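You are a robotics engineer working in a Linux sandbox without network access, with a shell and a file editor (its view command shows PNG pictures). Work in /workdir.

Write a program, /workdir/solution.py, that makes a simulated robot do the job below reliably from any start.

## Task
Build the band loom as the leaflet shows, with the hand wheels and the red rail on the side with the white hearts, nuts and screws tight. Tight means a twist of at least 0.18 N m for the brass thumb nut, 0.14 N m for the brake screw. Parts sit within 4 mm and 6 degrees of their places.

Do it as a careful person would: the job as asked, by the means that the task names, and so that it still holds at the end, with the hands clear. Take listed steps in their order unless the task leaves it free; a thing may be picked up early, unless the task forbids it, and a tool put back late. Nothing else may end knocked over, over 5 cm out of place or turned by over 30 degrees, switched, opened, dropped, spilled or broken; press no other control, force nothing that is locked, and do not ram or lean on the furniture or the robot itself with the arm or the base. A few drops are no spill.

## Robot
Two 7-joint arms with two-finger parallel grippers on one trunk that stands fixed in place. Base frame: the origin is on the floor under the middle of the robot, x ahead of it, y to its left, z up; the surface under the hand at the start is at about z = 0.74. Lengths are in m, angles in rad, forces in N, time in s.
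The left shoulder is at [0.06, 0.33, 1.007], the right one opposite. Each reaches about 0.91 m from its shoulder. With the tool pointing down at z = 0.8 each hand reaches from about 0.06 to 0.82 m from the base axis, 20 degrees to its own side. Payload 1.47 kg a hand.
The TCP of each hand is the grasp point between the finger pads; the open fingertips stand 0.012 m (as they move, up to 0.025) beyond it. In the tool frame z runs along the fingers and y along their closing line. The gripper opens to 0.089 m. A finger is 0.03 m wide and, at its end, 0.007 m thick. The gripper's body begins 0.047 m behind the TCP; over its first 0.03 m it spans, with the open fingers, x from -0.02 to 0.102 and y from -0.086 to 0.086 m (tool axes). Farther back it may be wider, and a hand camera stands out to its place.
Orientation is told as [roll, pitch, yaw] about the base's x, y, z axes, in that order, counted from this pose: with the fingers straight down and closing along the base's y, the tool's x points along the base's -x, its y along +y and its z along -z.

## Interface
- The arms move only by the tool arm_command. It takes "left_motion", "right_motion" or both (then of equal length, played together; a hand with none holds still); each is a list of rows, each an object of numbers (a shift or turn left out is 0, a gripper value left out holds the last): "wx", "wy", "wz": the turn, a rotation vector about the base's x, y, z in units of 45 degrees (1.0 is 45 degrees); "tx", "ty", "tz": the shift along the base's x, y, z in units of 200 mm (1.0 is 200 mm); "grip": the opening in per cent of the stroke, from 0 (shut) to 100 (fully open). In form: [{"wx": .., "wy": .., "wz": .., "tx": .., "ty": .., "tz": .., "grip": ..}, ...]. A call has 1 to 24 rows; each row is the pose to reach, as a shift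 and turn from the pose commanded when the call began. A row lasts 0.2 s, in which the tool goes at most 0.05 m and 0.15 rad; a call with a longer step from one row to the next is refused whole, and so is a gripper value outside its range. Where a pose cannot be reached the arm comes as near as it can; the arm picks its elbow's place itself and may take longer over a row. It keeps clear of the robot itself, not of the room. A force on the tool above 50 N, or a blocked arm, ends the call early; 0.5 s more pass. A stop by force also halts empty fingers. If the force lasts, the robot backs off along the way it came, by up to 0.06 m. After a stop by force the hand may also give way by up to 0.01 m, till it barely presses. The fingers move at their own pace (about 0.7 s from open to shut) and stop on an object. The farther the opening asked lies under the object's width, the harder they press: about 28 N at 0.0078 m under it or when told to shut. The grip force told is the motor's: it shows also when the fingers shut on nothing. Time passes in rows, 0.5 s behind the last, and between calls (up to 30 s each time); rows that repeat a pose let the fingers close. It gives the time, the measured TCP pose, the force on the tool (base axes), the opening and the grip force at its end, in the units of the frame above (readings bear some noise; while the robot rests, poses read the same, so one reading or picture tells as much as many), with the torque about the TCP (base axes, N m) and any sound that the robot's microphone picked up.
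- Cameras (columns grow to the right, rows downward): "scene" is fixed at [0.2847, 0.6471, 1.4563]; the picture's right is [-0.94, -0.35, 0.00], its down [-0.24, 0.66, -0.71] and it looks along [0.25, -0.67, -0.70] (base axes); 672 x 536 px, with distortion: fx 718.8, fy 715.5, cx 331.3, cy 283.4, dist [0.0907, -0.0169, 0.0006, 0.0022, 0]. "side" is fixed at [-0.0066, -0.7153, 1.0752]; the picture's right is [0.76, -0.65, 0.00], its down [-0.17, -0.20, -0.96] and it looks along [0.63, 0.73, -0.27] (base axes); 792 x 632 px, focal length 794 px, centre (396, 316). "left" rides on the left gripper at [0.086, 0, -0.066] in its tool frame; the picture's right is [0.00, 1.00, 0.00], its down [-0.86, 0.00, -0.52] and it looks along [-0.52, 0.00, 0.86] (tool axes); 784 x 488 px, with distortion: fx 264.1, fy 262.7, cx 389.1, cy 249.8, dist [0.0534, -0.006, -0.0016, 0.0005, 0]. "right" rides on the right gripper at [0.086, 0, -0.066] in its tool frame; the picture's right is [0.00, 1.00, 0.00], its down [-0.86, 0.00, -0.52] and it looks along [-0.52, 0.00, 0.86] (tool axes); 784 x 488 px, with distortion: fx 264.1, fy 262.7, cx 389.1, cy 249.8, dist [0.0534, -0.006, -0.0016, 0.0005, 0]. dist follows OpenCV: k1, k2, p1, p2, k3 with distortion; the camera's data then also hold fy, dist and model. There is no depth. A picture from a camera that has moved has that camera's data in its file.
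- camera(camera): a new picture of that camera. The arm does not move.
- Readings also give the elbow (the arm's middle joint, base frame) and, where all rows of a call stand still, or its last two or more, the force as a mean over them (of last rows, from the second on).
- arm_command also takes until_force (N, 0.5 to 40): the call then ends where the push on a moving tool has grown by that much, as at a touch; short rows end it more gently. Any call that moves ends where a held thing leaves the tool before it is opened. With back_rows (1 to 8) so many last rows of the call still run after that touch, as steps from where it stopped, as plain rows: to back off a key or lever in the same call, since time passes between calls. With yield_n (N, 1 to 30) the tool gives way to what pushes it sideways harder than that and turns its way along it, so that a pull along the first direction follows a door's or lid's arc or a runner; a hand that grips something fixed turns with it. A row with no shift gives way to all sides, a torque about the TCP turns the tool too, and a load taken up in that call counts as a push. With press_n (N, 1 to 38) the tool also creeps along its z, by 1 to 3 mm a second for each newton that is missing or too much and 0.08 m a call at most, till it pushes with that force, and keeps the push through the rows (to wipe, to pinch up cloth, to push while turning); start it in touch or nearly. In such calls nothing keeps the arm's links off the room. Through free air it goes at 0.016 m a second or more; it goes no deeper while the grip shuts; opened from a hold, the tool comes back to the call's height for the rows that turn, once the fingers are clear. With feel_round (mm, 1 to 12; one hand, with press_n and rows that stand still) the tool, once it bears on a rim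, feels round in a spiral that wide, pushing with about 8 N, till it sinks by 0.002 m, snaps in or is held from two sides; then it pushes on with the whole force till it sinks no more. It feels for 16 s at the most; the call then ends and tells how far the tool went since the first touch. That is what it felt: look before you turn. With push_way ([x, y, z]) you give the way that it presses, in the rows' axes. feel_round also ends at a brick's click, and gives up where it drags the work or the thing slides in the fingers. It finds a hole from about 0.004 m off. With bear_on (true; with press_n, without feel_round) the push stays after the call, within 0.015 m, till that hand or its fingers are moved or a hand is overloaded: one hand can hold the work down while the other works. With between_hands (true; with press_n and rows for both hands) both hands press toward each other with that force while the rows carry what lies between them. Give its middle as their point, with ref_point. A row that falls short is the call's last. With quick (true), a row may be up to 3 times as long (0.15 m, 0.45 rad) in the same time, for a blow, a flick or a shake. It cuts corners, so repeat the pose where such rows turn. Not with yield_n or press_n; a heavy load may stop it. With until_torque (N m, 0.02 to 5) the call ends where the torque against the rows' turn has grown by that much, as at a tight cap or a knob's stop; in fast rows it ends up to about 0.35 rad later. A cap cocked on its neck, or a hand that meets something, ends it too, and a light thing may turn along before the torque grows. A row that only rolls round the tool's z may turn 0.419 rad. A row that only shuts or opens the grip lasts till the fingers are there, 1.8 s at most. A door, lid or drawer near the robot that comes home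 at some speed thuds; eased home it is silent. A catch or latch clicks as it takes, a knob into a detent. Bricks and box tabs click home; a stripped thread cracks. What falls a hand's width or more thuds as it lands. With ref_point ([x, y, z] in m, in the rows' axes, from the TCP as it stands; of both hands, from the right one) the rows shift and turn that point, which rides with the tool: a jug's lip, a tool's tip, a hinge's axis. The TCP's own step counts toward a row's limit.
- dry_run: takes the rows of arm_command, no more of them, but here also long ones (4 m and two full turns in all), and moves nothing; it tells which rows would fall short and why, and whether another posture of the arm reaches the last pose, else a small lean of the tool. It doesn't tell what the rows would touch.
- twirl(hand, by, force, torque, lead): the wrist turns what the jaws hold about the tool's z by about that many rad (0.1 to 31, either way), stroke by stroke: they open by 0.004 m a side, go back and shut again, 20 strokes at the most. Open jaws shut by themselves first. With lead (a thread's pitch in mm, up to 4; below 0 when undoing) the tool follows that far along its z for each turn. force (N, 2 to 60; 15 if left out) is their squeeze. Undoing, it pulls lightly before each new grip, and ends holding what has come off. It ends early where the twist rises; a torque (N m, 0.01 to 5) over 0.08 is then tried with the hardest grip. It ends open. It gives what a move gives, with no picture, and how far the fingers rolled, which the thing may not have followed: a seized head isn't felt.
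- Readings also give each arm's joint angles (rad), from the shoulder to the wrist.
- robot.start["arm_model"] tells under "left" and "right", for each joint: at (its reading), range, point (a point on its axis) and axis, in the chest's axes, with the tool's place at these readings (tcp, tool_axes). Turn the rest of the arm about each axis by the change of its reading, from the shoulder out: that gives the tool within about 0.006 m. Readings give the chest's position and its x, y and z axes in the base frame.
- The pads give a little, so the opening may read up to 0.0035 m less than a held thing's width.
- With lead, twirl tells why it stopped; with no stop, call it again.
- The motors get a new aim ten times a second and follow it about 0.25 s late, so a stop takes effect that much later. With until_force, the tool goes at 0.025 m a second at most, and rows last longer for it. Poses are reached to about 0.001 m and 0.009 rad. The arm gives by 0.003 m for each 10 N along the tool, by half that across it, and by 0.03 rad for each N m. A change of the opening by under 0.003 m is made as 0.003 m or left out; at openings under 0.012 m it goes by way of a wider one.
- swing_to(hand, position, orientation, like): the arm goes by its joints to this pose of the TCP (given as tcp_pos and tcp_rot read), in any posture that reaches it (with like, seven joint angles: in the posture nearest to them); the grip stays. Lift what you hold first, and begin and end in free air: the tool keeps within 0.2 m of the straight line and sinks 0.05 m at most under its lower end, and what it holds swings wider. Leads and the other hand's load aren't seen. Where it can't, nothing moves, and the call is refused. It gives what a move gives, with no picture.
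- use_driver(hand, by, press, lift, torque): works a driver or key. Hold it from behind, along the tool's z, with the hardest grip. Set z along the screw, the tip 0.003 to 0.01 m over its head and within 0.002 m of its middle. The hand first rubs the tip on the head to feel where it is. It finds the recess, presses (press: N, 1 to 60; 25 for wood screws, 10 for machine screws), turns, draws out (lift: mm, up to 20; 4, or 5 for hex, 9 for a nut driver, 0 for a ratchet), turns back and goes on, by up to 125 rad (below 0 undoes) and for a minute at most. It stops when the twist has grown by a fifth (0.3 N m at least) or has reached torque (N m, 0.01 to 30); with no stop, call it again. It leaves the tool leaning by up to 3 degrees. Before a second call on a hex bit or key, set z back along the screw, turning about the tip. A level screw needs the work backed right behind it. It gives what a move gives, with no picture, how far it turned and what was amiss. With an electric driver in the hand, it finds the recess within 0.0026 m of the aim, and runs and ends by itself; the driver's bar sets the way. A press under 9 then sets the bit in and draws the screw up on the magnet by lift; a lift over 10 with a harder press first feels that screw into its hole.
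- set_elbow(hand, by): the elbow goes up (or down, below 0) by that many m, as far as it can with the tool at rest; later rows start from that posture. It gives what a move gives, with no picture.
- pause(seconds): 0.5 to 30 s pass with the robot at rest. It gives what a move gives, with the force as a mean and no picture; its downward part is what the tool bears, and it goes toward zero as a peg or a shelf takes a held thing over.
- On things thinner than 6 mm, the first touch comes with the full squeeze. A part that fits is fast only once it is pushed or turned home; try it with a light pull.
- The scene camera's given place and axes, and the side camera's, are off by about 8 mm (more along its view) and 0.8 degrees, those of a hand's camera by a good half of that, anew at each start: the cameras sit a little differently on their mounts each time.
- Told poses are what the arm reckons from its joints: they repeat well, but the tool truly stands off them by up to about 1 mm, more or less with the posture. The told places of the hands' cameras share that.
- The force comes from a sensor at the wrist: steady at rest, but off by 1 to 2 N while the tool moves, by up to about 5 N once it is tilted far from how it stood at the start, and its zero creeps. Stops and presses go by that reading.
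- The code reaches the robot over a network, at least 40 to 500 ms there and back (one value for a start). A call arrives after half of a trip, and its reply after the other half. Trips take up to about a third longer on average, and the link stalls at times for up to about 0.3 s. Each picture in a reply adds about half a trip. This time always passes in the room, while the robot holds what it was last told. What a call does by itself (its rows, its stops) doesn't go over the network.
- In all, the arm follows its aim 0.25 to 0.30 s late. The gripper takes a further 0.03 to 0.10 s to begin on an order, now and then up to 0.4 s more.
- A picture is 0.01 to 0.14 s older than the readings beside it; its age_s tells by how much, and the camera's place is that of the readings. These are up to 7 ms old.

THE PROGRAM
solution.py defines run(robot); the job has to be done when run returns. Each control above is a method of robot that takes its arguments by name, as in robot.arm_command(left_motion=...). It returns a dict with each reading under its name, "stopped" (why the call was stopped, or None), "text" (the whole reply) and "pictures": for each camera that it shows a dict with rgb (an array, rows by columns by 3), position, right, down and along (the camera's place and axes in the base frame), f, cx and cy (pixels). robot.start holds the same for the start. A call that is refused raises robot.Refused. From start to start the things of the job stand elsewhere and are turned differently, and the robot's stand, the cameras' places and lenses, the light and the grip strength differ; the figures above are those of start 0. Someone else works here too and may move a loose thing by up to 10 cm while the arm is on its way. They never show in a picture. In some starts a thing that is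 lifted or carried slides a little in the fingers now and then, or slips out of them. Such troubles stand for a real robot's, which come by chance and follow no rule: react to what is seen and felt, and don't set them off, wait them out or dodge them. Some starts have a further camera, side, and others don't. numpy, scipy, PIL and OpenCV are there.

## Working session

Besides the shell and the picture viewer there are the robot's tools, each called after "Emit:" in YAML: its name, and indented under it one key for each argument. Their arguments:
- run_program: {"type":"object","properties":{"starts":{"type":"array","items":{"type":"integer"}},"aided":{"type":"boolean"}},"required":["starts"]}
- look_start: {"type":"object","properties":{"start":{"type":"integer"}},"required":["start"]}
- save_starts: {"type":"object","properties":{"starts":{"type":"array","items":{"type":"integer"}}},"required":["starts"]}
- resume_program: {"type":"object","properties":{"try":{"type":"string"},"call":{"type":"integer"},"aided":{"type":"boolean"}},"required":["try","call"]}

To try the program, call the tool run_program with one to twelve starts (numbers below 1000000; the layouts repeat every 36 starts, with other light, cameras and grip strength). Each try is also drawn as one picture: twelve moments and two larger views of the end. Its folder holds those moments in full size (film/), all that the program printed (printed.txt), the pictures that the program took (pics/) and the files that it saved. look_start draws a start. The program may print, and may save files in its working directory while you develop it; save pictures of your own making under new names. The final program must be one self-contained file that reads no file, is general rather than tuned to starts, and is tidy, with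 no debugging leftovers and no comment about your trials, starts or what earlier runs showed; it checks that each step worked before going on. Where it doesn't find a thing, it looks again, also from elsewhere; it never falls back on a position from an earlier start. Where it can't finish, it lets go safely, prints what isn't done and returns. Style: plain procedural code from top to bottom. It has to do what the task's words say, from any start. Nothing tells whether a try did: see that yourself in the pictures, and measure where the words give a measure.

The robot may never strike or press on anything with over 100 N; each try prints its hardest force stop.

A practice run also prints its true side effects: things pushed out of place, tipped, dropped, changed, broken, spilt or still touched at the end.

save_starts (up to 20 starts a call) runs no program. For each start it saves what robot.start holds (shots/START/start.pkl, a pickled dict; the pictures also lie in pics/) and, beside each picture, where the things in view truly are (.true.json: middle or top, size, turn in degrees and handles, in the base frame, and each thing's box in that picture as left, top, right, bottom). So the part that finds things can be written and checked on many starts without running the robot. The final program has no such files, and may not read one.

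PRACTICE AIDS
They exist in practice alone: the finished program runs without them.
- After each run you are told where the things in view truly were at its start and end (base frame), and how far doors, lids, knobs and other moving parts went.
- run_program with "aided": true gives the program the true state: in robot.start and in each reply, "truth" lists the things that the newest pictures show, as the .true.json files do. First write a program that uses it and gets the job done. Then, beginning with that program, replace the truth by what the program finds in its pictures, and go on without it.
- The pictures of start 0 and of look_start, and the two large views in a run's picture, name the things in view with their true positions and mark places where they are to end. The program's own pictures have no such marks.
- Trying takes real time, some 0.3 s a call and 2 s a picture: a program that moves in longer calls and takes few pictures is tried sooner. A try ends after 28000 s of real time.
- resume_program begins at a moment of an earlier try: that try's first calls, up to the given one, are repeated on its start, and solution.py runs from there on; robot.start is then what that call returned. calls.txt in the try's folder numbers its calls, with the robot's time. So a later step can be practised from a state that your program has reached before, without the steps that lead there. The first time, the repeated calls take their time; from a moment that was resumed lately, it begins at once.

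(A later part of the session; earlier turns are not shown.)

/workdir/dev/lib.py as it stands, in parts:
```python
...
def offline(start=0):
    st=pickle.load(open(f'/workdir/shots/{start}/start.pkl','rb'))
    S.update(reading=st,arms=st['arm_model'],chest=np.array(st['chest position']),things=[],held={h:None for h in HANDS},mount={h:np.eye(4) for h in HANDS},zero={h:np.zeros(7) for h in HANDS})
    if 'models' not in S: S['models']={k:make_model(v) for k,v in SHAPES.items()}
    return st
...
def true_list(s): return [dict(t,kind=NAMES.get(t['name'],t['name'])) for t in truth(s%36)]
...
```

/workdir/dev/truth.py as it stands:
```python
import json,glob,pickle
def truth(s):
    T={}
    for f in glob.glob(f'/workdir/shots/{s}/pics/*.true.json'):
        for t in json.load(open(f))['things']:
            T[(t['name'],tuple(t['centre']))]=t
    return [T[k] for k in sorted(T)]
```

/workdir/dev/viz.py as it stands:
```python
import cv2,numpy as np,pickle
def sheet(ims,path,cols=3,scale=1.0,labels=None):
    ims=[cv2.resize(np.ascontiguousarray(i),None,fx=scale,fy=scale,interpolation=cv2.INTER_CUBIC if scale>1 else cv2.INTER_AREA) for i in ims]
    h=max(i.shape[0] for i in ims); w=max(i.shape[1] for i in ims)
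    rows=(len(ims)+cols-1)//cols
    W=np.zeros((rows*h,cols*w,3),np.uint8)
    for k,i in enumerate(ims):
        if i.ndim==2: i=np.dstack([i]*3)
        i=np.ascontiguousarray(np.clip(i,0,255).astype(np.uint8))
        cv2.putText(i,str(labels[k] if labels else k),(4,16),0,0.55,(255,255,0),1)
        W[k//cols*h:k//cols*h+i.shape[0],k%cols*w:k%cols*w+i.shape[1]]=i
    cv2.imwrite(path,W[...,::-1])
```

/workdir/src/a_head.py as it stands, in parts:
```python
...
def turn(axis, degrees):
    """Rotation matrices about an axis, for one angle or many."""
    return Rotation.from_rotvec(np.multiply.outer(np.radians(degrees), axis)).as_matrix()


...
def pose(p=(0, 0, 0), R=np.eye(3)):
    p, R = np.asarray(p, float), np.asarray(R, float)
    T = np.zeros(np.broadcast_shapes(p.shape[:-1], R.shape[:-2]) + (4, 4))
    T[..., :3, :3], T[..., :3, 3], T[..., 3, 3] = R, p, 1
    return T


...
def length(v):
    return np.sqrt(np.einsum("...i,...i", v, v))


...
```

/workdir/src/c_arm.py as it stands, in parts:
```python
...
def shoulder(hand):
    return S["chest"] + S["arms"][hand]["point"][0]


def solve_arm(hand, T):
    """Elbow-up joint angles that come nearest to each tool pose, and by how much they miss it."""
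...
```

View /workdir/pics/a.png

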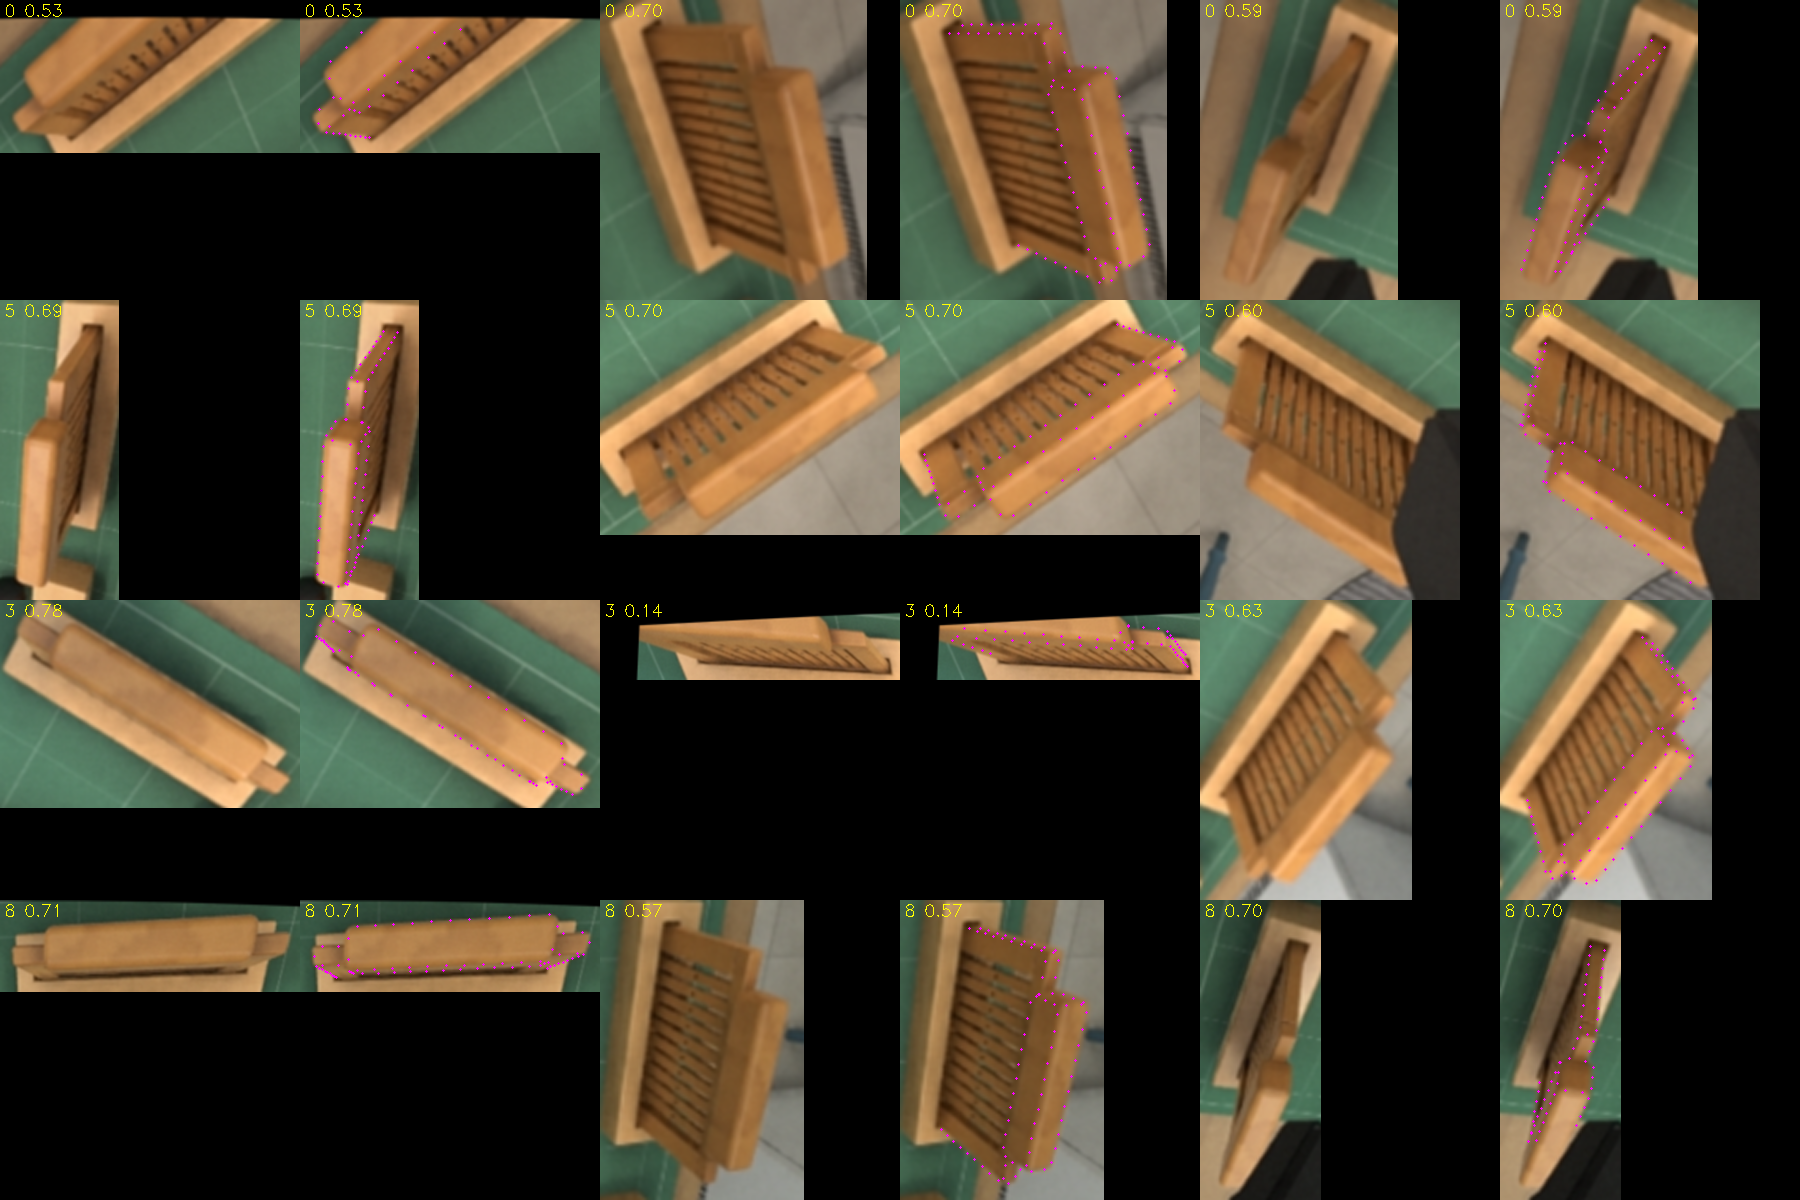

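```bash
cd /workdir/dev; cat > r1.py <<'E'
from lib import *
st=offline(); print(np.array(S['arms']['left']['range']).T, S['arms']['left']['point'])
for s in range(36):
    offline(s)
    w=[t for t in true_list(s) if t['kind']=='warp beam']
    if not w: print(s,'?'); continue
    B=np.array([w[0]['centre'][0]-.002,w[0]['centre'][1]+.225]); o=[]
    for z in (.872,.878,.93):
        best=[]
        for h in HANDS:
            T=pose([B[0]+.068,B[1],z],turn(Z,np.arange(0,360,15))@TOOL_AT_ZERO); q,m=solve_arm(h,T); k=np.argmin(m+.001*np.abs(q[:,6])); best.append((round(m[k]*1000,1),-round(q[k,3],2),h[0],round(length(T[0,:2,3]-shoulder(h)[:2]),3)))
        o.append(min(best))
    if o[0][3]>.62: print(s,B.round(3),[tuple(map(str,x)) for x in o],S['chest'].round(3))
E
python3 r1.py
```

```text
[[-3.0543 -2.0246 -3.0543 -0.0524 -3.0543 -1.6581 -3.0543]
 [ 3.0543  2.0595  3.0543  3.1591  3.0543  3.1067  3.0543]] [[0.06, 0.33, 0.0], [0.06, 0.33, 0.0], [0.0393, 0.3407, 0.2921], [0.0846, 0.3144, 0.2962], [0.3855, 0.1404, 0.2466], [0.3855, 0.1404, 0.2466], [0.4515, 0.1022, 0.1497]]
1 [ 0.56 -0.02] [('0.0', '-1.32', 'r', '0.647'), ('0.0', '-1.31', 'r', '0.647'), ('0.0', '-1.22', 'r', '0.647')] [ 0.    -0.     1.007]
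3 [0.56 0.03] [('0.0', '-1.35', 'l', '0.642'), ('0.0', '-1.34', 'l', '0.642'), ('0.0', '-1.25', 'l', '0.642')] [0.    0.    1.007]
5 [0.66 0.13] [('0.0', '-0.87', 'l', '0.697'), ('0.0', '-0.85', 'l', '0.697'), ('1.3', '-0.68', 'l', '0.697')] [-0.     0.     1.007]
7 [0.56 0.03] [('0.0', '-1.35', 'l', '0.642'), ('0.0', '-1.34', 'l', '0.642'), ('0.0', '-1.25', 'l', '0.642')] [-0.     0.     1.007]
8 [ 0.56 -0.02] [('0.0', '-1.32', 'r', '0.647'), ('0.0', '-1.31', 'r', '0.647'), ('0.0', '-1.22', 'r', '0.647')] [-0.    -0.     1.007]
10 [ 0.56 -0.02] [('0.0', '-1.32', 'r', '0.647'), ('0.0', '-1.31', 'r', '0.647'), ('0.0', '-1.22', 'r', '0.647')] [ 0.    -0.     1.007]
14 [ 0.61 -0.02] [('0.0', '-0.94', 'r', '0.691'), ('0.0', '-0.93', 'r', '0.691'), ('0.0', '-0.76', 'r', '0.691')] [ 0.    -0.     1.007]
16 [ 0.61 -0.07] [('0.0', '-1.14', 'r', '0.67'), ('0.0', '-1.13', 'r', '0.67'), ('0.0', '-1.02', 'r', '0.67')] [-0.     0.     1.007]
17 [0.61 0.08] [('0.0', '-1.18', 'l', '0.667'), ('0.0', '-1.17', 'l', '0.667'), ('0.0', '-1.06', 'l', '0.667')] [ 0.    -0.     1.007]
22 [0.56 0.03] [('0.0', '-1.35', 'l', '0.642'), ('0.0', '-1.34', 'l', '0.642'), ('0.0', '-1.25', 'l', '0.642')] [-0.     0.     1.007]
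23 [0.61 0.03] [('0.0', '-0.99', 'l', '0.687'), ('0.0', '-0.98', 'l', '0.687'), ('0.0', '-0.83', 'l', '0.687')] [ 0.    -0.     1.007]
25 [ 0.56 -0.02] [('0.0', '-1.32', 'r', '0.647'), ('0.0', '-1.31', 'r', '0.647'), ('0.0', '-1.22', 'r', '0.647')] [ 0.    -0.     1.007]
26 [0.61 0.08] [('0.0', '-1.18', 'l', '0.666'), ('0.0', '-1.17', 'l', '0.666'), ('0.0', '-1.06', 'l', '0.666')] [ 0.    -0.     1.007]
28 [ 0.56 -0.02] [('0.0', '-1.32', 'r', '0.647'), ('0.0', '-1.31', 'r', '0.647'), ('0.0', '-1.22', 'r', '0.647')] [0.    0.    1.007]
29 [ 0.56 -0.02] [('0.0', '-1.32', 'r', '0.647'), ('0.0', '-1.31', 'r', '0.647'), ('0.0', '-1.22', 'r', '0.647')] [0.    0.    1.007]
31 [ 0.56 -0.07] [('0.0', '-1.46', 'r', '0.625'), ('0.0', '-1.45', 'r', '0.625'), ('0.0', '-1.37', 'r', '0.625')] [-0.    -0.     1.007]
32 [0.56 0.03] [('0.0', '-1.35', 'l', '0.642'), ('0.0', '-1.34', 'l', '0.642'), ('0.0', '-1.25', 'l', '0.642')] [ 0.    -0.     1.007]
34 [ 0.56 -0.07] [('0.0', '-1.46', 'r', '0.625'), ('0.0', '-1.46', 'r', '0.625'), ('0.0', '-1.37', 'r', '0.625')] [-0.     0.     1.007]
```

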